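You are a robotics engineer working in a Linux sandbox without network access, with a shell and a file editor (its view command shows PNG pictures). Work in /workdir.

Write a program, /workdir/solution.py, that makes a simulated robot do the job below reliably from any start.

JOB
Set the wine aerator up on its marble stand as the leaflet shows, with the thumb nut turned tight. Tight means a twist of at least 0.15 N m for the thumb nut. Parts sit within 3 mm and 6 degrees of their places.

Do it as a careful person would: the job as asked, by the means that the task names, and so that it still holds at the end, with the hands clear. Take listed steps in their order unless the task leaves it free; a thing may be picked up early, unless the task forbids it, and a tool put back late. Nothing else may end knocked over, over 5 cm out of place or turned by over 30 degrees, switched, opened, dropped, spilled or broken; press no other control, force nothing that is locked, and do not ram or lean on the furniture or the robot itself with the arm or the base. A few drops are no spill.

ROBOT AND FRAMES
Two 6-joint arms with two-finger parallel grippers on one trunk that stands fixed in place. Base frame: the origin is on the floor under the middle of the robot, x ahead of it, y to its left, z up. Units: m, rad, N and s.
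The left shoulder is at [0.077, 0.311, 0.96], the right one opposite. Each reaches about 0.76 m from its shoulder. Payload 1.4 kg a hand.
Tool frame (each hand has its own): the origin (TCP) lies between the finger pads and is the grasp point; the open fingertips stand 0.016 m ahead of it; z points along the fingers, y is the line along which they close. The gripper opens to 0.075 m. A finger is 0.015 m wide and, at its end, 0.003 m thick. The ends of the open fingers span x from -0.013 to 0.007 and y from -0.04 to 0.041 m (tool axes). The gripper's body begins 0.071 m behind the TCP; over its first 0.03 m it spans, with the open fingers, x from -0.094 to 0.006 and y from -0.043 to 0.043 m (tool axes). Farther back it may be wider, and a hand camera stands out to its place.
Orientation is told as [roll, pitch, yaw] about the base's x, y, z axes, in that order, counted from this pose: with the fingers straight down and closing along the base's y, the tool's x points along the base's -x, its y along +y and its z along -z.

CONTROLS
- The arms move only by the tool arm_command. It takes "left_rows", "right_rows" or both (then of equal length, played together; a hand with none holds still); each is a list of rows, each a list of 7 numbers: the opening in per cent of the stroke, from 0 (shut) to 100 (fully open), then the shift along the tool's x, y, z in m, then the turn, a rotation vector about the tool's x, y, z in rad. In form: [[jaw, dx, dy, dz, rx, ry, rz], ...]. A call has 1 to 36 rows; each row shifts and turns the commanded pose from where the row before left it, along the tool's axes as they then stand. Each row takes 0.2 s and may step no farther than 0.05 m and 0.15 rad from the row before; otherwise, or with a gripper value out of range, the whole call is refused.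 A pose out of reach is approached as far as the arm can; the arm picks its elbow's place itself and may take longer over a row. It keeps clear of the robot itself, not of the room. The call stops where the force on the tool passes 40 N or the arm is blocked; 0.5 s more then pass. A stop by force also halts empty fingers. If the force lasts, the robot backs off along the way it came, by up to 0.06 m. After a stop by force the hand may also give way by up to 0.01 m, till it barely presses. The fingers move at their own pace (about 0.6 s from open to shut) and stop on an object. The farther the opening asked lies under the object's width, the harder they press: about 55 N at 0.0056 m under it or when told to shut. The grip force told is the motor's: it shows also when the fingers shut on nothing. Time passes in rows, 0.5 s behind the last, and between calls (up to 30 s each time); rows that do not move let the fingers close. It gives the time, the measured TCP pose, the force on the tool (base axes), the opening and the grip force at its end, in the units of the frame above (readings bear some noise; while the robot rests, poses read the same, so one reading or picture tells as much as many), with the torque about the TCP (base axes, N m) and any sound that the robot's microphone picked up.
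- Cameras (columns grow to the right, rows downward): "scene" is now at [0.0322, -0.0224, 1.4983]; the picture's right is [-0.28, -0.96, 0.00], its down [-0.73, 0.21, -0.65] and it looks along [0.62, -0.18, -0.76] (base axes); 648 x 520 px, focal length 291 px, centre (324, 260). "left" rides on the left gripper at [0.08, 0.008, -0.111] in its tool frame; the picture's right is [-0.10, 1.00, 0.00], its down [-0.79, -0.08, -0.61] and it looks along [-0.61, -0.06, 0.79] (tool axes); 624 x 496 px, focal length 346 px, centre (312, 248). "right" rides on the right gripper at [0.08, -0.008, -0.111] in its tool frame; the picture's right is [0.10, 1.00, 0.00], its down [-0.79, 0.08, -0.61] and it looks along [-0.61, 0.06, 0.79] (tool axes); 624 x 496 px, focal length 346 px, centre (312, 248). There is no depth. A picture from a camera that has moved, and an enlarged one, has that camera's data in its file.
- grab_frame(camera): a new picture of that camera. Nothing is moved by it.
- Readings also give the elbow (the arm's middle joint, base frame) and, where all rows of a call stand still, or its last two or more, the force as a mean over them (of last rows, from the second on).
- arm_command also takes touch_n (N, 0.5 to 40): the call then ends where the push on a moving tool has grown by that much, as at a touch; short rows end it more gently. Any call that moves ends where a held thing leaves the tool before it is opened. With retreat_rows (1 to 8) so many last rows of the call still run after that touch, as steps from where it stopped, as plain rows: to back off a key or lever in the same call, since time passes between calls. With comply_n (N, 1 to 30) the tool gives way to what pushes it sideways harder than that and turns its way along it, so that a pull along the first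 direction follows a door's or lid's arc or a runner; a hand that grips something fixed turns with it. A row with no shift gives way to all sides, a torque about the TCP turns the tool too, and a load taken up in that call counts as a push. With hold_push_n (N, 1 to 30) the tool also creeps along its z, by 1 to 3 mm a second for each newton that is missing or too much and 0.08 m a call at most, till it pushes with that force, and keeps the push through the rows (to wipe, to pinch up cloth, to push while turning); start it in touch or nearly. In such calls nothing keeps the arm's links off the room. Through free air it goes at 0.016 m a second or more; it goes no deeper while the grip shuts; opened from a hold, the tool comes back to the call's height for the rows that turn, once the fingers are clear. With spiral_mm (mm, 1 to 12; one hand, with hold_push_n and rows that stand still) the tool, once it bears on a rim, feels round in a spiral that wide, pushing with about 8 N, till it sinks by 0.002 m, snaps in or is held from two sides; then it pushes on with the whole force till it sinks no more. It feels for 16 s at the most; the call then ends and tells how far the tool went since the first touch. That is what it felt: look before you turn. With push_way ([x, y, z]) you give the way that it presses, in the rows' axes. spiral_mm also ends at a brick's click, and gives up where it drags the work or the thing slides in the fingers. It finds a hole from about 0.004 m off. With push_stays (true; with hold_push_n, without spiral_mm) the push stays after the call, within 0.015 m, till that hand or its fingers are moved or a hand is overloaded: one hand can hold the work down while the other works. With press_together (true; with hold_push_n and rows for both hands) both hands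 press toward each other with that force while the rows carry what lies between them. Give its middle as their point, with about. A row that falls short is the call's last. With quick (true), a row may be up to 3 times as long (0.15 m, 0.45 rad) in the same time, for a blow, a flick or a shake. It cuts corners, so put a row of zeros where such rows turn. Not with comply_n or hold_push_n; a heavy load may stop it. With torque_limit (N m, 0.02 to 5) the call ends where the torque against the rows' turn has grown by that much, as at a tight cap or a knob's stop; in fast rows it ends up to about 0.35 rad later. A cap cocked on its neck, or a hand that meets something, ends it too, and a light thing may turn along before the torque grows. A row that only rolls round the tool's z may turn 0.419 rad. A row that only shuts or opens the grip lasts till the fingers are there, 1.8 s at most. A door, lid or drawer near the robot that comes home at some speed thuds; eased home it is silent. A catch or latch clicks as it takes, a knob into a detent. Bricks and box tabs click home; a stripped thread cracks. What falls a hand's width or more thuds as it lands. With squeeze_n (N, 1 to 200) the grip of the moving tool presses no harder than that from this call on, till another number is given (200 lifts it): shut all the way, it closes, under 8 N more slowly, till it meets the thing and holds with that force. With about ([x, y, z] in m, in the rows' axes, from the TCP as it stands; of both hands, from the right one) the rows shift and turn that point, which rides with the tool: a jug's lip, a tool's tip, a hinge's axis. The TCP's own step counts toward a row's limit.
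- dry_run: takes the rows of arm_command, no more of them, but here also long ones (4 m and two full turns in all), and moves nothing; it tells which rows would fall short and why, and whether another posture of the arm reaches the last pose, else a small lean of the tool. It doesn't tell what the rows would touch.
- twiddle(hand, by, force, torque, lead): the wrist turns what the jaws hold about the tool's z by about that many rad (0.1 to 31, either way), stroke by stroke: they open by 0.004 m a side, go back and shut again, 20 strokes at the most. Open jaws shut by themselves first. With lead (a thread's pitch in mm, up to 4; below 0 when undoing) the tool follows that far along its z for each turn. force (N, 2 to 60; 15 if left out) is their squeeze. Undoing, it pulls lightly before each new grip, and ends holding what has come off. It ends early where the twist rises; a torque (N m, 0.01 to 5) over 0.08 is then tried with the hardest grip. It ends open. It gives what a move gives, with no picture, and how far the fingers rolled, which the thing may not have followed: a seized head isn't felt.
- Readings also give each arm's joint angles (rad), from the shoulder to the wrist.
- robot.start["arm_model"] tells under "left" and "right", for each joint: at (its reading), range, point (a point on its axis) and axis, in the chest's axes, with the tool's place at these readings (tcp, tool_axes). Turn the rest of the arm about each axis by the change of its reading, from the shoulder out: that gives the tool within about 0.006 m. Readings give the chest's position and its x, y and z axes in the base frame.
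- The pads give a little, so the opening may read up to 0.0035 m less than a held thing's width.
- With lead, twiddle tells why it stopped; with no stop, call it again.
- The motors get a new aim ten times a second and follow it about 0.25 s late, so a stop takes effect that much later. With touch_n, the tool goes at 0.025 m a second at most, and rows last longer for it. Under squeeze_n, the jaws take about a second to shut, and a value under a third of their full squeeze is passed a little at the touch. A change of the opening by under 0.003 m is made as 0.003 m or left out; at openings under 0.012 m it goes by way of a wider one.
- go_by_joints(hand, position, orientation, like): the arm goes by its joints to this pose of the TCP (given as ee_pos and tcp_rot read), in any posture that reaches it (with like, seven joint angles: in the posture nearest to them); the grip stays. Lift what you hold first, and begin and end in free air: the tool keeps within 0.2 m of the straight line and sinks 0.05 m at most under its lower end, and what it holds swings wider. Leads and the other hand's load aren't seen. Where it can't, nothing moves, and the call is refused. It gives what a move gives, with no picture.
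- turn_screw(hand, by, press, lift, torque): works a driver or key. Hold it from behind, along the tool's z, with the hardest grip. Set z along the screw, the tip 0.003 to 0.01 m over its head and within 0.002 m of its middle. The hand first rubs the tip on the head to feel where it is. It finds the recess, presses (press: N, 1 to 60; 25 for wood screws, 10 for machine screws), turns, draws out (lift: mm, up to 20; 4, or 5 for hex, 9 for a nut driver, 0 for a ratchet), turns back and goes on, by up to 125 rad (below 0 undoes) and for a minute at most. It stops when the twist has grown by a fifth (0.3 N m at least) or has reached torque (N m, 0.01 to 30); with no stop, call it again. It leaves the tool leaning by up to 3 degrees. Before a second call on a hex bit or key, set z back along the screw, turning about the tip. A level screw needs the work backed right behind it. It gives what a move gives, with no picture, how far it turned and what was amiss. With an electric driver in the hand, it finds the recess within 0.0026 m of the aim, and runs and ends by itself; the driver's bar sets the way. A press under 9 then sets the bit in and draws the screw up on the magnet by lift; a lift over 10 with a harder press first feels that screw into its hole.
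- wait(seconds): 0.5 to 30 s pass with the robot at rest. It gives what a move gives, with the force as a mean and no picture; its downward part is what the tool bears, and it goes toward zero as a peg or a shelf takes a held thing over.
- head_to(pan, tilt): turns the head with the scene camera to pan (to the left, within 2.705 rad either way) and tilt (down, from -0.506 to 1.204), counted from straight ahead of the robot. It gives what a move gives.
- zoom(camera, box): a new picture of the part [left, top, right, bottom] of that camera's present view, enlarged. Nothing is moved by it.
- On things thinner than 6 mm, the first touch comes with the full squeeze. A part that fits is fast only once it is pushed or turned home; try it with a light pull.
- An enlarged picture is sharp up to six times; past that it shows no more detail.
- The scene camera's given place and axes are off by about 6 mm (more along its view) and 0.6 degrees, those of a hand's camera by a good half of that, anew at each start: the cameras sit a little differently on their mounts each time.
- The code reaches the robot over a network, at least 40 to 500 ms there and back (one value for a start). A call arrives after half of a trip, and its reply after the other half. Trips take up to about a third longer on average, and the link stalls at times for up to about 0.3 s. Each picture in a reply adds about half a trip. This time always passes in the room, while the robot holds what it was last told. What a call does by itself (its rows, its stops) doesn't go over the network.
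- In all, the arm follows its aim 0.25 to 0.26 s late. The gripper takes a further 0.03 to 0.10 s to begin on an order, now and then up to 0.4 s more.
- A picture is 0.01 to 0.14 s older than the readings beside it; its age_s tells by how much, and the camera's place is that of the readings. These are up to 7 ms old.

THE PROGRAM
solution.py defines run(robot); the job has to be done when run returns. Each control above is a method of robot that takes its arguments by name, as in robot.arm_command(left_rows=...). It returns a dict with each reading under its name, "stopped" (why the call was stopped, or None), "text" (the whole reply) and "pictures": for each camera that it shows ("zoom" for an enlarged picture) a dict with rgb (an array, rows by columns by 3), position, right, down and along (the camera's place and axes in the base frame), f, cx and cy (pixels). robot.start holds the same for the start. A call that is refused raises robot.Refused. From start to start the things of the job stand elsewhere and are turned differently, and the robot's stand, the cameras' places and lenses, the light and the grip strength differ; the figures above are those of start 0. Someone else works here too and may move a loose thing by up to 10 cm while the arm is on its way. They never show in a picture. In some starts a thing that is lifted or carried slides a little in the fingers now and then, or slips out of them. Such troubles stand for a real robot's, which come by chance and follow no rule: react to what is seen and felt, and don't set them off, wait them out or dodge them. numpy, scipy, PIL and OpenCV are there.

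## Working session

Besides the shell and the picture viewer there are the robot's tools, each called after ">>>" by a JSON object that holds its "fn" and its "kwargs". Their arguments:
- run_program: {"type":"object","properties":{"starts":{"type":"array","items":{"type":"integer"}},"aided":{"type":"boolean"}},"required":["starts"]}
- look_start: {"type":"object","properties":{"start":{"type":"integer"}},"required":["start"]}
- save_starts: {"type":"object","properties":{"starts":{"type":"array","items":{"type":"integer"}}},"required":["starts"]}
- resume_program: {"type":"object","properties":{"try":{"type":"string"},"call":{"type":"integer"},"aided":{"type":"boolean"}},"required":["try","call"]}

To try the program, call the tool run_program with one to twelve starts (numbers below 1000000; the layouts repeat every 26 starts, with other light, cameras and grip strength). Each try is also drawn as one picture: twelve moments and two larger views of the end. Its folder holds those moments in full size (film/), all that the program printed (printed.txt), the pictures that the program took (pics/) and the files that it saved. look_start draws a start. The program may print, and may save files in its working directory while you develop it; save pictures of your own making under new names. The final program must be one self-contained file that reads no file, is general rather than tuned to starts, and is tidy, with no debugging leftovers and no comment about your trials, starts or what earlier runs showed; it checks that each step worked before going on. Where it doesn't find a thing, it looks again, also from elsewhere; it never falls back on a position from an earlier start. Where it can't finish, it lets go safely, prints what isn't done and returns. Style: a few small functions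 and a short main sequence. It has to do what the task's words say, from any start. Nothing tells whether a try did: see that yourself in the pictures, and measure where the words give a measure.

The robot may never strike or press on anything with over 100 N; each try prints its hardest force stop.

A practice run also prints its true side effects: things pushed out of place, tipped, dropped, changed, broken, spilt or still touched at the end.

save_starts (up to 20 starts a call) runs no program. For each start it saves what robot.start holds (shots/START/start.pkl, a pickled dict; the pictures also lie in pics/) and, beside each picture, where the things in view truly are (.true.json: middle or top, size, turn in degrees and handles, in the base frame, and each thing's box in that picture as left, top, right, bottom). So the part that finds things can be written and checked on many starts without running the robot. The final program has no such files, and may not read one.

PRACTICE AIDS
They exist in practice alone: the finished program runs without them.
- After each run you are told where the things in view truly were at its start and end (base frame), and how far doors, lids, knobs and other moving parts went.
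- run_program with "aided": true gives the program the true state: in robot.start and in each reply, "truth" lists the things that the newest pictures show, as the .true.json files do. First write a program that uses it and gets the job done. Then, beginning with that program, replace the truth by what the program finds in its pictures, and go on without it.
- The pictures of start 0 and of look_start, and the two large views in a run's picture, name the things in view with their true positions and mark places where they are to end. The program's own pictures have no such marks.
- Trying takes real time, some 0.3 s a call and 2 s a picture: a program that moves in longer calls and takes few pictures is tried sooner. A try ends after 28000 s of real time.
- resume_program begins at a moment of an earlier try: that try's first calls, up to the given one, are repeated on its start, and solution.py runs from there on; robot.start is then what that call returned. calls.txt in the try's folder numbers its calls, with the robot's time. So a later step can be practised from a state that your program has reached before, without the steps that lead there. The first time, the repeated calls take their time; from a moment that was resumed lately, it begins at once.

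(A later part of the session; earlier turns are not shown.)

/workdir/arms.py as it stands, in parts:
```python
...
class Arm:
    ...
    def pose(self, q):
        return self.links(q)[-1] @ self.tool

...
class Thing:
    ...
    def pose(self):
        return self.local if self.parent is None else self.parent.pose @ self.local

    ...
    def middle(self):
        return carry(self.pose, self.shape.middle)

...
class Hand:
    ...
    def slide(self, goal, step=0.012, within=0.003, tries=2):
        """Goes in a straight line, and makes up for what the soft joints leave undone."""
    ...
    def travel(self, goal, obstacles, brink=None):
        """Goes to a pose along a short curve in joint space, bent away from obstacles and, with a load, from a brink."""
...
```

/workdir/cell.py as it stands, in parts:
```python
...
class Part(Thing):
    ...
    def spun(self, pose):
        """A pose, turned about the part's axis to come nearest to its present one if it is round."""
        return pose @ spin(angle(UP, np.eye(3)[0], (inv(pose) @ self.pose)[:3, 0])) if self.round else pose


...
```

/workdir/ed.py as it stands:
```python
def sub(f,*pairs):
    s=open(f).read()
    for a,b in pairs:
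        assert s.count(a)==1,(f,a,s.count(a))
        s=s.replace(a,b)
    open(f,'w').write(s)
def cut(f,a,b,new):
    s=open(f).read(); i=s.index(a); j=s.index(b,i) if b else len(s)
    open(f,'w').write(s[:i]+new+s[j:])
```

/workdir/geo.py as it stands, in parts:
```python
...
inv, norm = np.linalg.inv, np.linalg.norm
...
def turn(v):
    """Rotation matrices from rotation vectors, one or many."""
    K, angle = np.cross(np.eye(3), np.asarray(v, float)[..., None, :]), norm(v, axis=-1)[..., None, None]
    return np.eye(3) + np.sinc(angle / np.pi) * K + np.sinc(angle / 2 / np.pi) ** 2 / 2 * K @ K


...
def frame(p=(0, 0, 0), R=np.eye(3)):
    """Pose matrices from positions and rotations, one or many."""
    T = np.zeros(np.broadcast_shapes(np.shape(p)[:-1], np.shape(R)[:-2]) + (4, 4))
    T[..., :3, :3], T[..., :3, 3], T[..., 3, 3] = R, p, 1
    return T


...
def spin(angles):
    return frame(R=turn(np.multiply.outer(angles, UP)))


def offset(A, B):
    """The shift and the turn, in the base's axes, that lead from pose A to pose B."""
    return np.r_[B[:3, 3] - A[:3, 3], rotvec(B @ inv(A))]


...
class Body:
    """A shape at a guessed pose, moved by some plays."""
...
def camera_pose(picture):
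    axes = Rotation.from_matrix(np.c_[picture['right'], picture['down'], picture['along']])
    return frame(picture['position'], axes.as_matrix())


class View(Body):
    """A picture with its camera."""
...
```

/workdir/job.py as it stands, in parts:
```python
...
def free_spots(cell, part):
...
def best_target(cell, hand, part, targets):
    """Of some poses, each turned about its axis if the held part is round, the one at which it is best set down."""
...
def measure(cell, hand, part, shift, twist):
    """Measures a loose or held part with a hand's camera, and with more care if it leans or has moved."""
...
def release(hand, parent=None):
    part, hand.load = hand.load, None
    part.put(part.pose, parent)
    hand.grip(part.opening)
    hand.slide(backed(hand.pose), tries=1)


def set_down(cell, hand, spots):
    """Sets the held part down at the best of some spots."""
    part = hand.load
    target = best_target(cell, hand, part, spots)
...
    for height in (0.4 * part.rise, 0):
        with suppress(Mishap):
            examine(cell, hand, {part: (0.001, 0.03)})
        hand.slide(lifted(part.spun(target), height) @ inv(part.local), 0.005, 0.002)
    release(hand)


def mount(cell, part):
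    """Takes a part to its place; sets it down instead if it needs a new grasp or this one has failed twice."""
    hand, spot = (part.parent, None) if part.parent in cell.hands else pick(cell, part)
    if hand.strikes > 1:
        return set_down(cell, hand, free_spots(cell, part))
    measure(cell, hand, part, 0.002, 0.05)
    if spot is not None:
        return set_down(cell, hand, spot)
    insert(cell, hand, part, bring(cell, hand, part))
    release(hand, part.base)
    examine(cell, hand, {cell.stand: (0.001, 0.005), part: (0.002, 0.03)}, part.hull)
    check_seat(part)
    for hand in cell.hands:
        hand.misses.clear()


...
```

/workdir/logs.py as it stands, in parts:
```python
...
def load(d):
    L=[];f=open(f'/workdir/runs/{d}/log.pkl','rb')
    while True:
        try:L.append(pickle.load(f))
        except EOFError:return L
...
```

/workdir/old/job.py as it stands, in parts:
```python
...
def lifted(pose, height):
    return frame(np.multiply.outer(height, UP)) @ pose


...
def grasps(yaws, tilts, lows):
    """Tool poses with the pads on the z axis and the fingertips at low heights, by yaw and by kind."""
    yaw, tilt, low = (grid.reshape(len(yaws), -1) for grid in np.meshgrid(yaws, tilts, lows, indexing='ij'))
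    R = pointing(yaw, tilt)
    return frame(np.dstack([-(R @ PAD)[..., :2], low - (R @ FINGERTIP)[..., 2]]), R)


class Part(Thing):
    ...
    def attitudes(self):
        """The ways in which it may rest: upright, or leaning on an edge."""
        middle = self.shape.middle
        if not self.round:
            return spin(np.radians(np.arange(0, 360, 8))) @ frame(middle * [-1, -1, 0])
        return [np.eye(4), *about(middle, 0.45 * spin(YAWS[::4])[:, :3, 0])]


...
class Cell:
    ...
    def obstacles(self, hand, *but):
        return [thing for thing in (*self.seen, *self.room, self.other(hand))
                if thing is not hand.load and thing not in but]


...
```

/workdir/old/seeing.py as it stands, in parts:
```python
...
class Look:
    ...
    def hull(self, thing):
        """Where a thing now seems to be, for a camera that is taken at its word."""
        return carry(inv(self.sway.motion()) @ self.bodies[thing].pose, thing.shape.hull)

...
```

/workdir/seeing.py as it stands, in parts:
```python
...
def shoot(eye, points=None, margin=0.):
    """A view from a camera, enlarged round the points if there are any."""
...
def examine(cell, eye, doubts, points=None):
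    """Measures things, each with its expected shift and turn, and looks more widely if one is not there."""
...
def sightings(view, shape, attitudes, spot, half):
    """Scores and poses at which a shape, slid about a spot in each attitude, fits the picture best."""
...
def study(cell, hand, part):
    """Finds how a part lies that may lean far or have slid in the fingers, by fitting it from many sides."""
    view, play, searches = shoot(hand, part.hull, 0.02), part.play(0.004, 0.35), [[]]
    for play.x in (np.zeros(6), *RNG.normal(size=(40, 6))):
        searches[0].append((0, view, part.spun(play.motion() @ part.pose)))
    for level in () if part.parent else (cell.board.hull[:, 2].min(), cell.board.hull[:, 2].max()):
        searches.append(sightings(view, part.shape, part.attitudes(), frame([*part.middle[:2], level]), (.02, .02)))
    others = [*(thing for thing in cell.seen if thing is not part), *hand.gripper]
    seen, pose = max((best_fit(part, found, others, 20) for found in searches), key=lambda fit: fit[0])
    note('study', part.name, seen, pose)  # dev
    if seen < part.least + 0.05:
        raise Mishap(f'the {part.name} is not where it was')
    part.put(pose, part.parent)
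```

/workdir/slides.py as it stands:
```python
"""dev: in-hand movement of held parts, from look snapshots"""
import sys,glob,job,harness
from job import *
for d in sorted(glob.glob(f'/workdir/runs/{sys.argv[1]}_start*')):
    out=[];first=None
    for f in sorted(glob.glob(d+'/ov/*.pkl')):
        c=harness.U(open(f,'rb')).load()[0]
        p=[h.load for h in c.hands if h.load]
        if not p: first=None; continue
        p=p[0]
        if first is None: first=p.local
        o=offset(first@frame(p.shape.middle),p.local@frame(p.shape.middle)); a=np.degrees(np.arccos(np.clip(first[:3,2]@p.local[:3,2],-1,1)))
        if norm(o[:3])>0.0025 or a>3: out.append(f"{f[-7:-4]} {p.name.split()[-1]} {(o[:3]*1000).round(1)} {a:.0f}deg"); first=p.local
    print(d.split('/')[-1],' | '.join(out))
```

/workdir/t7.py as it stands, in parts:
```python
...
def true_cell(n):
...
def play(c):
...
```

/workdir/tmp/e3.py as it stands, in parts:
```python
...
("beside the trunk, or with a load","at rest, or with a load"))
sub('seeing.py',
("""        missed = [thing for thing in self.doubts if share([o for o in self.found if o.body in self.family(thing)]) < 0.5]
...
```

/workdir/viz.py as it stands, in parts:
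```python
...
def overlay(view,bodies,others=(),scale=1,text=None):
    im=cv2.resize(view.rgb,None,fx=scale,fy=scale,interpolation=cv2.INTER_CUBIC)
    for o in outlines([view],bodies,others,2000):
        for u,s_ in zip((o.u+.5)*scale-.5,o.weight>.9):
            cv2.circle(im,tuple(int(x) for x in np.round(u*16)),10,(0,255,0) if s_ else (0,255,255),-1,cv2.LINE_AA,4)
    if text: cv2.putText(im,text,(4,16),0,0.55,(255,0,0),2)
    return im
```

```bash
cd /workdir && for r in 019 022 035 038 039 042 049 050; do python slides.py $r 2>&1 | awk 'NF>1' | cut -c1-190; done
```

```text
022_start11 030 cup [-0.6  0.5 -1.6] 4deg | 033 cup [-0.2 -2.1  0. ] 3deg | 383 sieve [-0.  -2.4 -1.4] 1deg
022_start29 407 sieve [-2.1 -0.1  1.4] 0deg
022_start31 034 cup [-0.6  1.   0. ] 4deg
022_start37 029 cup [ 1.2 -0.6  0.8] 4deg | 032 cup [-0.4 -0.1 -1. ] 3deg
022_start52 365 sieve [-1.8 -1.4  1. ] 0deg
035_start19 137 arm [3.3 0.3 1.8] 4deg | 407 aerator [ 5.2 -0.9  1.6] 1deg
038_start25 349 sieve [-2.3 -0.   1.1] 1deg
038_start48 135 nut [-1.4 -1.8  1.1] 0deg
038_start73 036 cup [ 0.2 -0.4  1. ] 4deg | 098 nut [ 0.2  1.7 -2.1] 0deg
038_start92 407 aerator [0.2 1.1 3.2] 3deg
038_start96 131 arm [ 2.3 -1.5  1.5] 3deg | 509 sieve [ 1.5 -0.4  3.5] 6deg
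039_start42 103 nut [ 0.6 -1.1 -0.1] 5deg | 370 sieve [-2.  -0.2  1.5] 0deg
039_start44 435 aerator [ 2.  -0.1  5.4] 4deg | 444 aerator [ 4.4 -0.2  5.6] 1deg
039_start66 375 aerator [2.2 0.5 1.9] 2deg
039_start96 090 arm [1.  1.1 3.3] 3deg | 120 arm [2.1 0.  3.5] 4deg | 430 aerator [16.3  0.2 12.7] 1deg
042_start31 035 cup [-0.6  0.7  0. ] 3deg | 361 sieve [-1.6 -2.   1.9] 0deg
042_start74 366 aerator [ 2.  -0.1  3.7] 2deg
042_start92 399 sieve [-2.8  0.9  0.2] 1deg
049_start132 343 sieve [-2.6  0.9  0.6] 0deg
049_start133 414 sieve [-2.   0.5  1.5] 0deg
049_start134 400 sieve [2.4 1.1 3.1] 3deg
049_start137 438 sieve [-3.5  1.4  1.8] 0deg
049_start140 347 sieve [-4.1 -0.  -0.4] 0deg
049_start141 089 arm [2.  0.2 2.2] 3deg | 091 arm [1.8 0.  2.5] 3deg
050_start144 094 arm [2.6 1.  1.4] 2deg | 128 nut [ 1.6 -1.3 -1.5] 1deg | 419 sieve [ 0.5 -0.5  2.2] 4deg
050_start145 132 nut [ 0.5  0.7 -1.3] 5deg
050_start146 373 sieve [-2.5 -0.5  1.3] 0deg
050_start150 030 cup [-2.3 -1.3  0.6] 0deg
050_start152 062 arm [1.8 0.  6.4] 1deg
050_start154 363 sieve [2.7 0.  3.3] 0deg
```

```bash
cd /workdir && python - <<'E'
from ed import sub
sub('seeing.py',
('''    view, play, searches = shoot(hand, part.hull, 0.02), part.play(0.004, 0.35), [[]]
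''','''    view, play, searches = shoot(hand, part.hull, 0.03 if part.parent else 0.02), part.play(0.004, 0.35), [[]]
'''),
('''    for level in () if part.parent else (cell.board.hull[:, 2].min(), cell.board.hull[:, 2].max()):
        searches.append(sightings(view, part.shape, part.attitudes(), frame([*part.middle[:2], level]), (.02, .02)))
''','''    if part.parent:
        pads = hand.pose @ frame(R=turn((np.pi / 2, 0, 0)))
        searches.append(sightings(view, part.shape, spin(np.linspace(-1, 1, 29)) @ inv(pads) @ part.pose, pads, (.03, .03)))
    else:
        for level in cell.board.hull[:, 2].min(), cell.board.hull[:, 2].max():
            searches.append(sightings(view, part.shape, part.attitudes(), frame([*part.middle[:2], level]), (.02, .02)))
'''))
sub('job.py',
('''    """Sets the held part down at the best of some spots."""
    part = hand.load
    target = best_target(cell, hand, part, spots)
    hand.travel(lifted(target, part.rise) @ inv(part.local), cell.obstacles(hand), cell.brink)
    for height in (0.4 * part.rise, 0):
        with suppress(Mishap):
            examine(cell, hand, {part: (0.001, 0.03)})
        hand.slide(lifted(part.spun(target), height) @ inv(part.local), 0.005, 0.002)
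    release(hand)
''','''    """Sets the held part down at the best of some spots; as a last resort, on whatever holds it up there."""
    part = hand.load
    with suppress(Mishap):
        measure(cell, hand, part, 0.002, 0.05)
    target = best_target(cell, hand, part, spots)
    hand.travel(lifted(target, part.rise) @ inv(part.local), cell.obstacles(hand), cell.brink)
    try:
        for height in (0.4 * part.rise, 0):
            with suppress(Mishap):
                measure(cell, hand, part, 0.001, 0.03)
            hand.slide(lifted(part.spun(target), height) @ inv(part.local), 0.005, 0.002)
    except Mishap:
        if hand.strikes < 3:
            raise
    release(hand)
'''),
('''    if hand.strikes > 1:
        return set_down(cell, hand, free_spots(cell, part))
    measure(cell, hand, part, 0.002, 0.05)
    if spot is not None:
        return set_down(cell, hand, spot)
''','''    if spot is not None or hand.strikes > 1:
        return set_down(cell, hand, free_spots(cell, part) if spot is None else spot)
    measure(cell, hand, part, 0.002, 0.05)
'''))
E
cat > t23.py <<'E'
"""dev: replays the in-hand search on pictures of an unaided run: run part side tilt pic..."""
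import t7,sys,json,cv2,time,seeing,viz,harness
from t7 import *
import importlib
run,name,side,tilt=sys.argv[1:5]; ims=[]
for n in sys.argv[5:]:
    c=true_cell(8); p=getattr(c,name); h=c.hands[side=='right']
    j=json.load(open(f'runs/{run}/pics/{n}_zoom.json')); j['rgb']=cv2.imread(f'runs/{run}/pics/{n}_zoom.png')[:,:,::-1].copy()
    h.reading=camera_pose(j)@inv(h.told_mount); h.gap=p.width; h.load=p
    p.parent,p.local=h,inv(grasps([0.],[np.radians(float(tilt))],[.0787])[0,0]); old=p.pose
    view=View(j,h.pose@h.mount); seeing.shoot=lambda *a:view; got=[]; seeing.note=lambda *a:got.append(a)
    t=time.time()
    try: seeing.study(c,h,p)
    except Mishap as m: print(m)
    print(n,round(got[0][2],2),harness.fmt(offset(old@frame((0,0,.0787)),got[0][3]@frame((0,0,.0787)))),round(time.time()-t,1),'s')
    ims.append(cv2.resize(viz.overlay(view,[Body(p.shape,got[0][3])],h.gripper,text=n)[:,:,::-1],(416,331)))
cv2.imwrite('tmp/m.png',np.vstack([np.hstack(ims[k:k+4]) for k in range(0,len(ims),4)]))
E
OPENBLAS_NUM_THREADS=1 python t23.py 051_start164 aerator right 47 363 364 365 371 372 378 382 383
```

```text
363 0.83 [ -4.1   0.2 -28.6]mm [0.7 1.3 0.4]deg 4.7 s
364 0.84 [ -3.8   0.4 -28.7]mm [0.8 1.3 0.2]deg 4.0 s
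365 0.83 [ -4.2   0.2 -28.5]mm [0.8 1.1 0.3]deg 3.9 s
371 0.79 [ -3.3   1.2 -28.5]mm [1.3 0.2 0.2]deg 3.7 s
372 0.8 [ -3.7   1.2 -28.4]mm [1.2 0.4 0.1]deg 3.8 s
378 0.72 [  1.5   0.9 -28.5]mm [ -4.3 -15.4  -1. ]deg 3.9 s
382 0.76 [  9.8  -1.6 -25.6]mm [-12.  -41.1  -2.4]deg 3.6 s
383 0.77 [  9.9  -1.7 -25.6]mm [-12.  -41.   -2.2]deg 3.6 s
```

View /workdir/tmp/m.png

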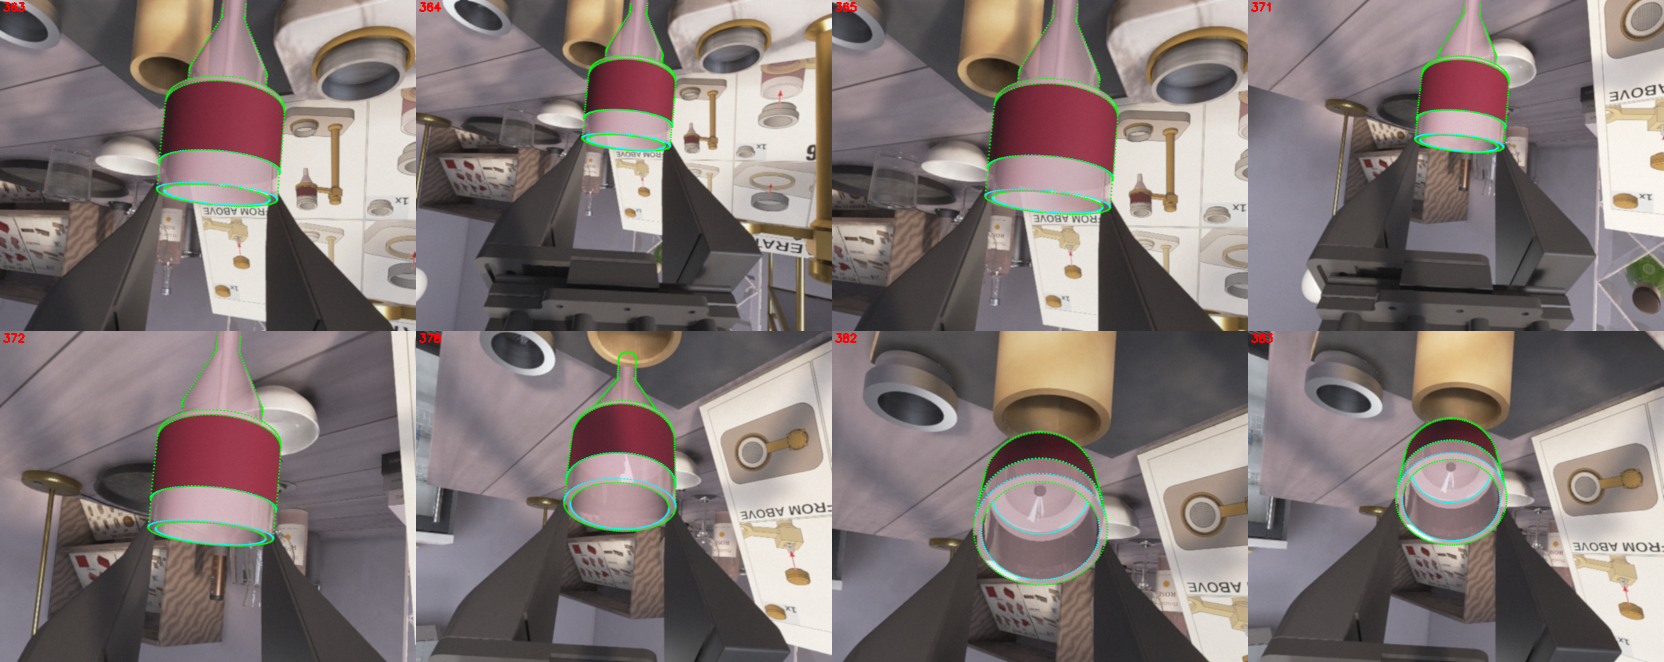

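```bash
cd /workdir && ls && diff <(cat old/v44/seeing.py) seeing.py; diff old/v44/job.py job.py
```

```text
__pycache__
arms.py
build.py
cell.py
dev.py
doc.txt
drops.sh
droptest.py
dry.py
ed.py
emu.py
fresh.py
geo.py
harness.py
held.py
ins.py
job.py
kin.py
lay.py
lint.py
logs.py
mis.sh
mont.py
nut.py
nut2.py
nut3.py
nut4.py
old
parts.py
pics
plot.py
res.py
resid.py
resume.json
runs
seeing.py
shots
slides.py
slips.py
solution.py
start0
strokes.py
stub.py
t10.py
t11.py
t12.py
t13.py
t14.py
t15.py
t16.py
t17.py
t18.py
t19.py
t20.py
t21.py
t22.py
t23.py
t3.py
t4.py
t5.py
t6.py
t7.py
t8.py
t9.py
tmp
tr.sh
upg.py
viz.py
wall.py
139c139
<     view, play, searches = shoot(hand, part.hull, 0.02), part.play(0.004, 0.35), [[]]
---
>     view, play, searches = shoot(hand, part.hull, 0.03 if part.parent else 0.02), part.play(0.004, 0.35), [[]]
142,143c142,147
<     for level in () if part.parent else (cell.board.hull[:, 2].min(), cell.board.hull[:, 2].max()):
<         searches.append(sightings(view, part.shape, part.attitudes(), frame([*part.middle[:2], level]), (.02, .02)))
---
>     if part.parent:
>         pads = hand.pose @ frame(R=turn((np.pi / 2, 0, 0)))
>         searches.append(sightings(view, part.shape, spin(np.linspace(-1, 1, 29)) @ inv(pads) @ part.pose, pads, (.03, .03)))
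>     else:
>         for level in cell.board.hull[:, 2].min(), cell.board.hull[:, 2].max():
>             searches.append(sightings(view, part.shape, part.attitudes(), frame([*part.middle[:2], level]), (.02, .02)))
211c211
<     """Sets the held part down at the best of some spots."""
---
>     """Sets the held part down at the best of some spots; as a last resort, on whatever holds it up there."""
212a213,214
>     with suppress(Mishap):
>         measure(cell, hand, part, 0.002, 0.05)
215,218c217,224
<     for height in (0.4 * part.rise, 0):
<         with suppress(Mishap):
<             examine(cell, hand, {part: (0.001, 0.03)})
<         hand.slide(lifted(part.spun(target), height) @ inv(part.local), 0.005, 0.002)
---
>     try:
>         for height in (0.4 * part.rise, 0):
>             with suppress(Mishap):
>                 measure(cell, hand, part, 0.001, 0.03)
>             hand.slide(lifted(part.spun(target), height) @ inv(part.local), 0.005, 0.002)
>     except Mishap:
>         if hand.strikes < 3:
>             raise
225,226c231,232
<     if hand.strikes > 1:
<         return set_down(cell, hand, free_spots(cell, part))
---
>     if spot is not None or hand.strikes > 1:
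>         return set_down(cell, hand, free_spots(cell, part) if spot is None else spot)
228,229d233
<     if spot is not None:
<         return set_down(cell, hand, spot)
```

```bash
cd /workdir && cat job.py
```

```text
from cell import *

TWIST, PITCH = 0.32, 0.00125


# ---------------------------------------------------------------- choosing grasps

def blindness(cell, hand, part, poses):
    """The share of the camera's lines of sight to a part that other things cut off, at and before tool poses."""
    starts = np.outer([-.3, 0, .3], (0, part.width, 0))[:, None, None]
    eyes = hand.mount[:3, 3] - np.outer([0, 0.055], UP)
    sight = carry(poses, (starts + (eyes[:, None] - starts) * np.linspace(.2, .9, 8)[:, None]).reshape(-1, 3))
    free = np.min([thing.distance(sight) for thing in cell.seen[1:] if thing is not part], 0)
    return np.exp(-free.reshape(-1, 6, 8).min(2) / 0.006).mean(1)


def rate(cell, hand, part, poses, rise):
    """The cost of gripping or releasing at tool poses: by room, view, nearness to a miss, posture and reach."""
    ways = np.array([poses, backed(poses, .02), backed(poses), lifted(poses, rise / 2), lifted(poses, rise + .01)])
    q, obstacles = hand.joints(ways), cell.obstacles(hand, part, cell.other(hand))
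    slack, cost = hand.arm.slack(q).min(0), np.full(poses.shape[:-2], np.inf)
    near = slack > 0.04
    gaps = hand.clearances(q[:, near], part.opening, obstacles)
    cost[near] = np.where(gaps.min((0, 1)) > 0.0005, np.exp(-gaps / 0.007).max(1).sum(0), np.inf)
    cost[near] += 1.5 * blindness(cell, hand, part, poses[near]) ** 2
    cost += sum(np.exp(-norm((poses - miss) * [2, 2, 2, 10], axis=(-2, -1)) ** 2) for miss in hand.misses)
    cost += (0.68 + poses[..., 2, 2]).clip(0) + 0.1 * abs(q[0, ..., 4] - np.pi / 2) + 0.1 * abs(q[0, ..., 5])
    return cost + np.exp(-slack / 0.15)


def rate_grasps(cell, hand, part, pose):
    """The cost of each of a part's grasps when it is at a pose."""
    return rate(cell, hand, part, pose @ part.grasps, part.rise)


def at_best_turn(part, cost):
    """The cost of grasps when a round part is free to turn about its axis."""
    return cost.min(0) if part.round else cost


def rate_at_home(cell, hand, part):
    """The cost of each grasp for seating a part; the camera has to be under the fingers and to face the seat."""
    seat = carry(inv(part.grasps @ hand.mount), -0.025 * UP)
    blind = (part.grasps[..., 2, 0] > 0) | (seat[..., 1] < -0.9 * seat[..., 2])
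    return at_best_turn(part, rate_grasps(cell, hand, part, part.home)) + np.where(blind, np.inf, 0)


def free_spots(cell, part):
    """Poses in which a part could be set down on the board, clear of its front and of other things, or in its holder."""
    spots = frame(RNG.uniform([-.22, -.05, 0], [.22, .06, 0], (4000, 3))) @ spin(RNG.uniform(0, 2 * np.pi, 4000))
    spots = spots @ RNG.choice(part.lays, 4000)
    spots = cell.board.pose @ spots[(abs(carry(spots, part.shape.hull)[..., :2] - [0, .015]) < [.247, .082]).all((1, 2))]
    room = [thing.distance(carry(spots, part.shape.hull)).min(1) for thing in cell.seen[1:] if thing is not part]
    spots = spots[np.min(room, 0) > 0.02][:60]
    return np.r_[lifted(cell.holder.pose, [0.003]), spots] if part is cell.aerator else spots


def plan(cell, part):
    """The best hand and grasp, if any, for taking a part to its place, and the spot for a new grasp if it needs one."""
    takes = {hand: rate_grasps(cell, hand, part, part.pose) for hand in cell.hands}
    gives = {hand: rate_at_home(cell, hand, part) for hand in cell.hands}
    options = [(takes[hand] + gives[hand], hand, None) for hand in cell.hands]
    if min(cost.min() for cost, *_ in options) > 5:
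        for spot in free_spots(cell, part):
            there = {hand: rate_grasps(cell, hand, part, spot) for hand in cell.hands}
            onward = min((there[hand] + gives[hand]).min() for hand in cell.hands) if part.pose[2, 2] > -0.5 else 0
            options += [(takes[hand] + at_best_turn(part, there[hand]) + onward, hand, spot) for hand in cell.hands]
    cost, hand, spot = min(options, key=lambda option: option[0].min())
    note('plan', part.name, hand.side, cost.min(), np.unravel_index(cost.argmin(), cost.shape), spot is not None)  # dev
    if np.isfinite(cost.min()):
        return hand, part.grasps.reshape(-1, 4, 4)[cost.argmin()], spot


def best_target(cell, hand, part, targets):
    """Of some poses, each turned about its axis if the held part is round, the one at which it is best set down."""
    targets = (targets[..., None, :, :] @ spin(YAWS if part.round else YAWS[:1])).reshape(-1, 4, 4)
    cost = rate(cell, hand, part, targets @ inv(part.local), part.rise) - 3 * targets[:, 2, 2]
    if not np.isfinite(cost).any():
        raise Mishap(f'the {part.name} does not lie well in the hand')
    return targets[cost.argmin()]


def stroke_of(cell, hand):
    """The grasps on the seated nut along the longest clockwise stroke that a hand can make."""
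    post = cell.nut.home
    facing = angle(UP, post[:3, 0], post[:3, 3] - hand.arm.points[0])
    kinds = grasps(facing + np.radians(np.arange(70, -71, -5)), np.radians([33, 40, 47, 54]), [0.0176])
    fine = (rate(cell, hand, cell.nut, post @ kinds, 0.01) < 2.5) & (hand.arm.slack(hand.joints(post @ kinds)) > 0.2)
    runs = [run for k in range(kinds.shape[1])
            for run in np.split(kinds[:, k], 1 + np.flatnonzero(np.diff(fine[:, k])))[int(~fine[0, k])::2]]
    return max(runs, key=len, default=[])


def best_stroke(cell):
    """The hand and the stroke for turning the nut; the left arm follows a clockwise stroke more closely."""
    strokes = {hand: stroke for hand in cell.hands if len(stroke := stroke_of(cell, hand)) >= 10}
    if not strokes:
        raise Mishap('the thumb nut is out of reach')
    return max(strokes.items(), key=lambda option: len(option[1]) + 5 * (option[0].side == 'left'))


# ---------------------------------------------------------------- handling

def approach(cell, hand, part, grasp):
    """Takes a hand, with open fingers, to a little way before a grasp."""
    hand.open_to(part.opening if hand.calibrated else STROKE)
    go_to(cell, hand, backed(part.pose @ grasp))
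    hand.open_to(part.opening)


def measure(cell, hand, part, shift, twist):
    """Measures a loose or held part with a hand's camera, and with more care if it leans or has moved."""
    with suppress(Mishap):
        if examine(cell, hand, {part: (shift, twist)}).covered or part is hand.load or likelihood(part.pose) > 0.96:
            return
    study(cell, hand, part)
    examine(cell, hand, {part: (0.002, 0.03)})


def inspect(cell, part):
    """Measures a loose part from over it, with the nearer hand's camera."""
    hand = min(cell.hands, key=lambda hand: norm(hand.rest[:3, 3] - part.middle))
    for pose in RNG.permutation(vantages(cell, hand, part.middle)[:9])[:1]:
        go_to(cell, hand, pose)
        measure(cell, hand, part, 0.007, 0.15)


def reach_for(cell, part):
    """Brings a hand before a grasp that still seems good from near; gives the plan."""
    if part.local is None:
        raise Mishap(f'the {part.name} is not to be seen')
    for limit in (5, 5, np.inf, np.inf):
        if not (choice := plan(cell, part)):
            inspect(cell, part)
            continue
        hand, grasp, _ = choice
        approach(cell, hand, part, grasp)
        measure(cell, hand, part, 0.007, 0.15)
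        near = norm(offset(hand.pose, backed(part.pose @ grasp)) * np.repeat([30, 3], 3)) < 1
        if near and rate(cell, hand, part, part.pose @ grasp[None], part.rise)[0] < limit:
            return choice
    raise Mishap(f'the {part.name} cannot be gripped where it lies')


def pick(cell, part):
    """Takes a part up; gives the hand, and the spot for a new grasp if it needs one."""
    hand, grasp, spot = reach_for(cell, part)
    for length in (0.04, 0.012):
        hand.slide(backed(part.pose @ grasp, length), within=0.002)
        examine(cell, hand, {part: (0.0015, 0.03)})
    hand.slide(part.pose @ grasp, 0.006, 0.001)
    hand.grip(0, squeeze_n=part.squeeze)
    note('gripped', hand.gap)  # dev
    if abs(hand.gap - part.width) > 0.005:
        hand.grip(part.opening)
        raise Mishap(f'the fingers missed the {part.name}')
    part.put(part.pose, hand)
    hand.load, hand.strikes = part, 0
    hand.slide(lifted(hand.pose, part.rise), tries=1)
    return hand, spot


def align(cell, hand, part, near=True):
    """Measures the held part against the stand, and from near by its base; gives the tool pose that has it in place."""
    doubts = {part.base: ((.001, .001, 0), (0, 0, .01)), cell.stand: (0.001, 0.005)} if near else {cell.stand: (0.003, 0.015)}
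    examine(cell, hand, {**doubts, part: (0.001, 0.03)}, np.r_[part.hull, carry(part.home, part.shape.hull)])
    goal = part.spun(part.home) @ inv(part.local)
    note('  left', offset(part.pose, goal @ part.local))  # dev
    return goal


def bring(cell, hand, part):
    """Brings a held part to just over the mouth of its seat; gives the tool pose that has it in its place."""
    hand.travel(lifted(best_target(cell, hand, part, part.home), part.rise + 0.01) @ inv(part.local),
                cell.obstacles(hand), cell.brink)
    goal = align(cell, hand, part, near=False)
    for height in part.over:
        for _ in range(3):
            hand.slide(lifted(goal, height), 0.006, 0, 1)
            goal = align(cell, hand, part)
            left = offset(part.pose, lifted(goal, height) @ part.local)
            if norm(left * [1, 1, .3, .04, .04, .04]) < (0.0012 if height == part.over[-1] else 0.002):
                break
    return goal


def insert(cell, hand, part, goal):
    """Lowers a part into its seat step by step, and wiggles it where it catches."""
    for height in part.inside:
        hand.slide(lifted(goal, height), 0.004, 0, 1)
        for attempt in range(6):
            goal = align(cell, hand, part)
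            left = offset(part.pose, lifted(goal, height) @ part.local)
            if norm(left[:2]) > 0.0045 or norm(left[3:]) > 0.1:
                raise Mishap(f'the {part.name} has caught on its seat')
            if left[2] > -0.002 - 0.00025 * attempt * (height == part.inside[-1]):
                break
            if attempt == 5:
                raise Mishap(f'the {part.name} does not go in')
            hand.wiggle((left[:3] * [.5, .5, 1]).clip(-0.001, 0.001), min(0.002 + 0.001 * attempt, -left[2]))


def release(hand, parent=None):
    part, hand.load = hand.load, None
    part.put(part.pose, parent)
    hand.grip(part.opening)
    hand.slide(backed(hand.pose), tries=1)


def set_down(cell, hand, spots):
    """Sets the held part down at the best of some spots; as a last resort, on whatever holds it up there."""
    part = hand.load
    with suppress(Mishap):
        measure(cell, hand, part, 0.002, 0.05)
    target = best_target(cell, hand, part, spots)
    hand.travel(lifted(target, part.rise) @ inv(part.local), cell.obstacles(hand), cell.brink)
    try:
        for height in (0.4 * part.rise, 0):
            with suppress(Mishap):
                measure(cell, hand, part, 0.001, 0.03)
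            hand.slide(lifted(part.spun(target), height) @ inv(part.local), 0.005, 0.002)
    except Mishap:
        if hand.strikes < 3:
            raise
    release(hand)


def mount(cell, part):
    """Takes a part to its place; sets it down instead if it needs a new grasp or this one has failed twice."""
    hand, spot = (part.parent, None) if part.parent in cell.hands else pick(cell, part)
    if spot is not None or hand.strikes > 1:
        return set_down(cell, hand, free_spots(cell, part) if spot is None else spot)
    measure(cell, hand, part, 0.002, 0.05)
    insert(cell, hand, part, bring(cell, hand, part))
    release(hand, part.base)
    examine(cell, hand, {cell.stand: (0.001, 0.005), part: (0.002, 0.03)}, part.hull)
    check_seat(part)
    for hand in cell.hands:
        hand.misses.clear()


def watch_nut(cell, hand, shift=0.001):
    """Measures the nut on its stud; gives the way that it has yet to go."""
    examine(cell, hand, {cell.stand: (shift, 5 * shift), cell.ring_arm: (0.0002, 0.01), cell.nut: (0.001, 0.005)},
            cell.nut.hull)
    return check_seat(cell.nut)


def turn_nut(cell, hand, stroke, step, twist):
    """Turns the nut along a stroke, pressing it down till its thread holds; tells whether it stood up to the twist."""
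    for run_up in stroke[2], stroke[4]:
        hand.follow(hand.joints(cell.nut.pose @ run_up[None]), 0.025)
    hand.grip(0, squeeze_n=200)
    sink = PITCH * np.arange(1, len(stroke) - 4) / 36 + (0 if cell.threaded else 0.004)
    stopped = hand.follow(hand.joints(lifted(cell.nut.pose @ stroke[5:], -sink)), step, torque_limit=twist)
    hand.grip(cell.nut.width + 0.012)
    return 'torque' in (stopped or '')


def tighten(cell):
    """Runs the nut down in quick strokes, and then turns it slowly till it has twice stood up to the full twist."""
    nut = cell.nut
    hand, stroke = best_stroke(cell)
    approach(cell, hand, nut, stroke[0])
    watch_nut(cell, hand, 0.003)
    hand.slide(backed(nut.pose @ stroke[0], 0.015))
    first, stops = watch_nut(cell, hand), 0
    note('stroke', hand.side, len(stroke), stroke[0])  # dev
    hand.slide(nut.pose @ stroke[0], 0.006)
    for _ in range(900 // (len(stroke) - 5)):
        firm = turn_nut(cell, hand, stroke[:14], 0.007, TWIST) if stops else turn_nut(cell, hand, stroke, 0.025, 0.25)
        height = watch_nut(cell, hand)
        cell.threaded |= height < min(first, nut.thread) - 0.0006
        stops = stops + 1 if firm and height < 0.001 else 0
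        if stops == 3:
            cell.tight, cell.ring_arm.local = True, cell.ring_arm.place
            return hand.slide(backed(hand.pose), tries=1)
        reached = np.argmin(norm(rotvec(inv(hand.pose) @ nut.pose @ stroke), axis=1))
        if why := hand.follow(hand.joints(nut.pose @ stroke[reached::-1]), 0.033):
            raise Mishap(why)
        watch_nut(cell, hand)
    raise Mishap('the thumb nut does not get tight')


def withdraw(cell, hand):
    """Takes a hand clear of the work after a mishap, with what it still holds, and notes where it was bound."""
    part, hand.strikes = hand.load, hand.strikes + 1
    hand.misses.append(hand.aim)
    hand.command(np.eye(4)[None])
    if part and abs(hand.gap - part.width) > 0.008:
        part.parent = part.local = hand.load = None
    if hand.load:
        off = offset(part.home, part.pose)
        if norm(off[:2]) < 0.02 and off[2] < part.rise:
            hand.slide(lifted(hand.pose, part.rise - off[2]), 0.006)
    elif norm(offset(hand.pose, hand.rest)) > 0.1:
        if hand.jaw == 0:
            hand.grip(hand.gap + 0.015)
        for goal in (backed(hand.pose, 0.04), lifted(backed(hand.pose, 0.04), 0.04)):
            if hand.arm.slack(hand.joints(goal)) > 0:
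                hand.slide(goal, tries=1)


# ---------------------------------------------------------------- the job

def undone(cell):
    """The steps that are left, in the leaflet's order."""
    steps = [(f'place the {part.name}', not part.mounted, partial(mount, cell, part)) for part in cell.parts]
    steps.insert(3, ('tighten the thumb nut', not cell.tight, partial(tighten, cell)))
    return [(words, step) for words, left, step in steps if left]


def advance(cell):
    """Checks the work and does the next step; tells whether it has found the job done."""
    take_stock(cell)
    checkpoint(cell)  # dev
    for _, step in (steps := undone(cell))[:1]:
        step()
    return not steps


def let_go(cell):
    """Sets down what a hand still holds, and takes both hands clear."""
    for hand in cell.hands:
        if hand.load:
            set_down(cell, hand, free_spots(cell, hand.load))
    park(cell)
    return True


def attempt(cell, action):
    """Gives what an action gives, or takes the hands clear if it fails."""
    try:
        return action(cell)
    except (Mishap, cell.head.robot.Refused, np.linalg.LinAlgError) as mishap:
        print('A step failed:', mishap)
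        note('MISHAP', mishap)  # dev
        for hand in cell.hands:
            with suppress(Mishap):
                withdraw(cell, hand)


def run(robot):
    cell = Cell(robot)
    for _ in range(30):
        if attempt(cell, advance):
            return
        if cell.setbacks >= 10:
            break
    any(attempt(cell, let_go) for _ in range(3))
    print('Not done:', ', '.join(words for words, _ in undone(cell)) or 'the last check')


def checkpoint(cell): pass  # dev
```

```bash
cd /workdir && cat seeing.py
```

```text
from arms import *


class Head:
    """The scene camera; the first fits settle how it sits on its mount."""

    ZOOM, side = 6, 'scene'

    def __init__(self, robot):
        self.robot, self.mount, self.unsure = robot, np.eye(4), 1

    def aim(self, pan, tilt):
        self.robot.head_to(pan=pan, tilt=tilt)
        self.lens = self.robot.grab_frame(camera='scene')['pictures']['scene']
        self.pose = camera_pose(self.lens)

    def sway(self):
        return Play(self.pose[:3, 3], 0.006 * self.unsure, 0.01 * self.unsure)

    def learn(self, play):
        self.mount = inv(self.pose) @ play.motion() @ self.pose @ self.mount


def shoot(eye, points=None, margin=0.):
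    """A view from a camera, enlarged round the points if there are any."""
    if points is None:
        picture = eye.robot.grab_frame(camera=eye.side)['pictures'][eye.side]
    else:
        lens = View(eye.lens, eye.pose @ eye.mount)
        u = lens.project((points[:, None] + margin * np.r_[np.eye(3), -np.eye(3)]).reshape(-1, 3)).clip(0, lens.size)
        half = lens.size / 2 * max((np.ptp(u, axis=0) / lens.size).max(), 1 / eye.ZOOM)
        middle = np.clip((u.min(0) + u.max(0)) / 2, half, lens.size - half)
        picture = eye.robot.zoom(camera=eye.side, box=np.r_[middle - half, middle + half].tolist())['pictures']['zoom']
    if isinstance(eye, Hand):
        eye.reading = camera_pose(picture) @ inv(eye.told_mount)
    return View(picture, eye.pose @ eye.mount)


class Look:
    """A picture, and the poses of the camera and of the things that fit it best; a covered part is left as it is."""

    STILL = (0.0005, 0.005)

    def __init__(self, cell, eye, view, doubts):
        self.eye, self.view, self.sway = eye, view, eye.sway()
        self.covered = [part for part in cell.parts if part in doubts and not part.parent
                        and Outline(view, part, cell.seen, 100, False).bare < 0.2]
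        self.doubts = {thing: doubt for thing, doubt in doubts.items() if thing not in self.covered}
        view.plays, self.bodies, plays = [self.sway], {}, {eye: [self.sway]}
        for thing in cell.seen:
            plays[thing] = [*plays.get(thing.parent, []), thing.play(*self.doubts.get(thing, self.STILL))]
            self.bodies[thing] = Body(thing.shape, thing.pose, *plays[thing])
        self.grippers = {hand: [Body(piece.shape, piece.pose, *plays.get(hand, [])) for piece in hand.gripper]
                         for hand in cell.hands}
        self.scene = [*self.bodies.values(), *sum(self.grippers.values(), [])]

    def family(self, thing):
        """The bodies of a thing and of all that rides on it."""
        return [body for body in self.bodies.values() if self.bodies[thing].plays[-1] in body.plays]

    def seek(self):
        """Searches for the camera's own pose by all that it sees, then for each thing that is in doubt."""
        if self.sway.scale.any():
            search([self.view], list(self.bodies.values()), self.sway, self.scene)
        for thing, body in self.bodies.items():
            if thing in self.doubts:
                search([self.view], self.family(thing), body.plays[-1], self.scene)

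    def fit(self, *more):
        """Fits everything together; gives the things in doubt that the picture does not show."""
        self.found = refine([self.view], [*self.bodies.values(), *more], self.scene)
        missed = [thing for thing in self.doubts
                  if share([o for o in self.found if o.body in self.family(thing)]) < thing.least]
        return missed + self.covered * int(share(self.found) < 0.5)

    def accept(self):
        self.eye.learn(self.sway)
        for thing, body in self.bodies.items():
            if thing in self.doubts:
                thing.put(body.pose, thing.parent)
        return self


def examine(cell, eye, doubts, points=None):
    """Measures things, each with its expected shift and turn, and looks more widely if one is not there."""
    points = np.concatenate([thing.hull for thing in doubts]) if points is None else points
    for scale in (1, 3):
        wider = {thing: np.multiply(doubt, scale) for thing, doubt in doubts.items()}
        look = Look(cell, eye, shoot(eye, points, 0.004 + 10 * max(shift.max() for shift, _ in wider.values())), wider)
        look.seek()
        if not (missed := look.fit()):
            return look.accept()
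    raise Mishap(f'the {missed[0].name} is not where it was')


def likelihood(pose):
    """Things mostly stand upright."""
    return 1 - min(0.12, 0.4 * norm(pose[:3, 2] - UP))


def sightings(view, shape, attitudes, spot, half):
    """Scores and poses at which a shape, slid about a spot in each attitude, fits the picture best."""
    step = np.clip(shape.span * 0.03, 0.002, 0.006)
    slides = np.mgrid[-half[0]:half[0]:step, -half[1]:half[1]:step, :1].reshape(3, -1).T @ spot[:3, :3].T
    shifts = (slides @ view.pose[:3, :3]).astype(np.float32)
    tolerance, found = 1.2 * step * view.f / norm((inv(view.pose) @ spot)[:3, 3]), []
    for attitude in attitudes:
        o = Outline(view, Body(shape, spot @ attitude), (), 50, False)
        points = carry(inv(view.pose), o.points).astype(np.float32) + shifts[:, None]
        score = o.score(view.centre.astype(np.float32) + view.f * points[..., :2] / points[..., 2:], tolerance)
        for _ in range(3):
            k = score.argmax()
            found.append((score[k] / (o.weight.sum() + 1e-6) * likelihood(attitude), view, frame(slides[k]) @ spot @ attitude))
            score[norm(slides - slides[k], axis=1) < 0.025] = 0
    return found


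def best_fit(thing, found, others, count=7):
    """Fits the most promising sightings; gives the best share of edges, less if mostly hidden, and its pose."""
    tried, best = [], (0, None)
    for _, view, pose in sorted(found, key=lambda item: -item[0]):
        if any(norm(offset(pose, old) * np.repeat([100, 4], 3)) < 1 for old in tried):
            continue
        tried.append(pose)
        for rock in thing.ROCKS:
            play = Play(carry(pose, thing.shape.middle), (.003, .003, rock / 75), (rock, rock, .06))
            body = Body(thing.shape, pose, play)
            search([view], [body], play, others, 1000)
            if outline := refine([view], [body], others):
                seen = share(outline) * min(1, outline[0].bare / 0.35) * likelihood(body.pose)
                best = max(best, (seen - 0.01 * play.x[3:5] @ play.x[3:5], body.pose), key=lambda item: item[0])
        if len(tried) == count or best[0] > 0.85:
            break
    return best


def study(cell, hand, part):
    """Finds how a part lies that may lean far or have slid in the fingers, by fitting it from many sides."""
    view, play, searches = shoot(hand, part.hull, 0.03 if part.parent else 0.02), part.play(0.004, 0.35), [[]]
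    for play.x in (np.zeros(6), *RNG.normal(size=(40, 6))):
        searches[0].append((0, view, part.spun(play.motion() @ part.pose)))
    if part.parent:
        pads = hand.pose @ frame(R=turn((np.pi / 2, 0, 0)))
        searches.append(sightings(view, part.shape, spin(np.linspace(-1, 1, 29)) @ inv(pads) @ part.pose, pads, (.03, .03)))
    else:
        for level in cell.board.hull[:, 2].min(), cell.board.hull[:, 2].max():
            searches.append(sightings(view, part.shape, part.attitudes(), frame([*part.middle[:2], level]), (.02, .02)))
    others = [*(thing for thing in cell.seen if thing is not part), *hand.gripper]
    seen, pose = max((best_fit(part, found, others, 20) for found in searches), key=lambda fit: fit[0])
    note('study', part.name, seen, pose)  # dev
    if seen < part.least + 0.05:
        raise Mishap(f'the {part.name} is not where it was')
    part.put(pose, part.parent)
```

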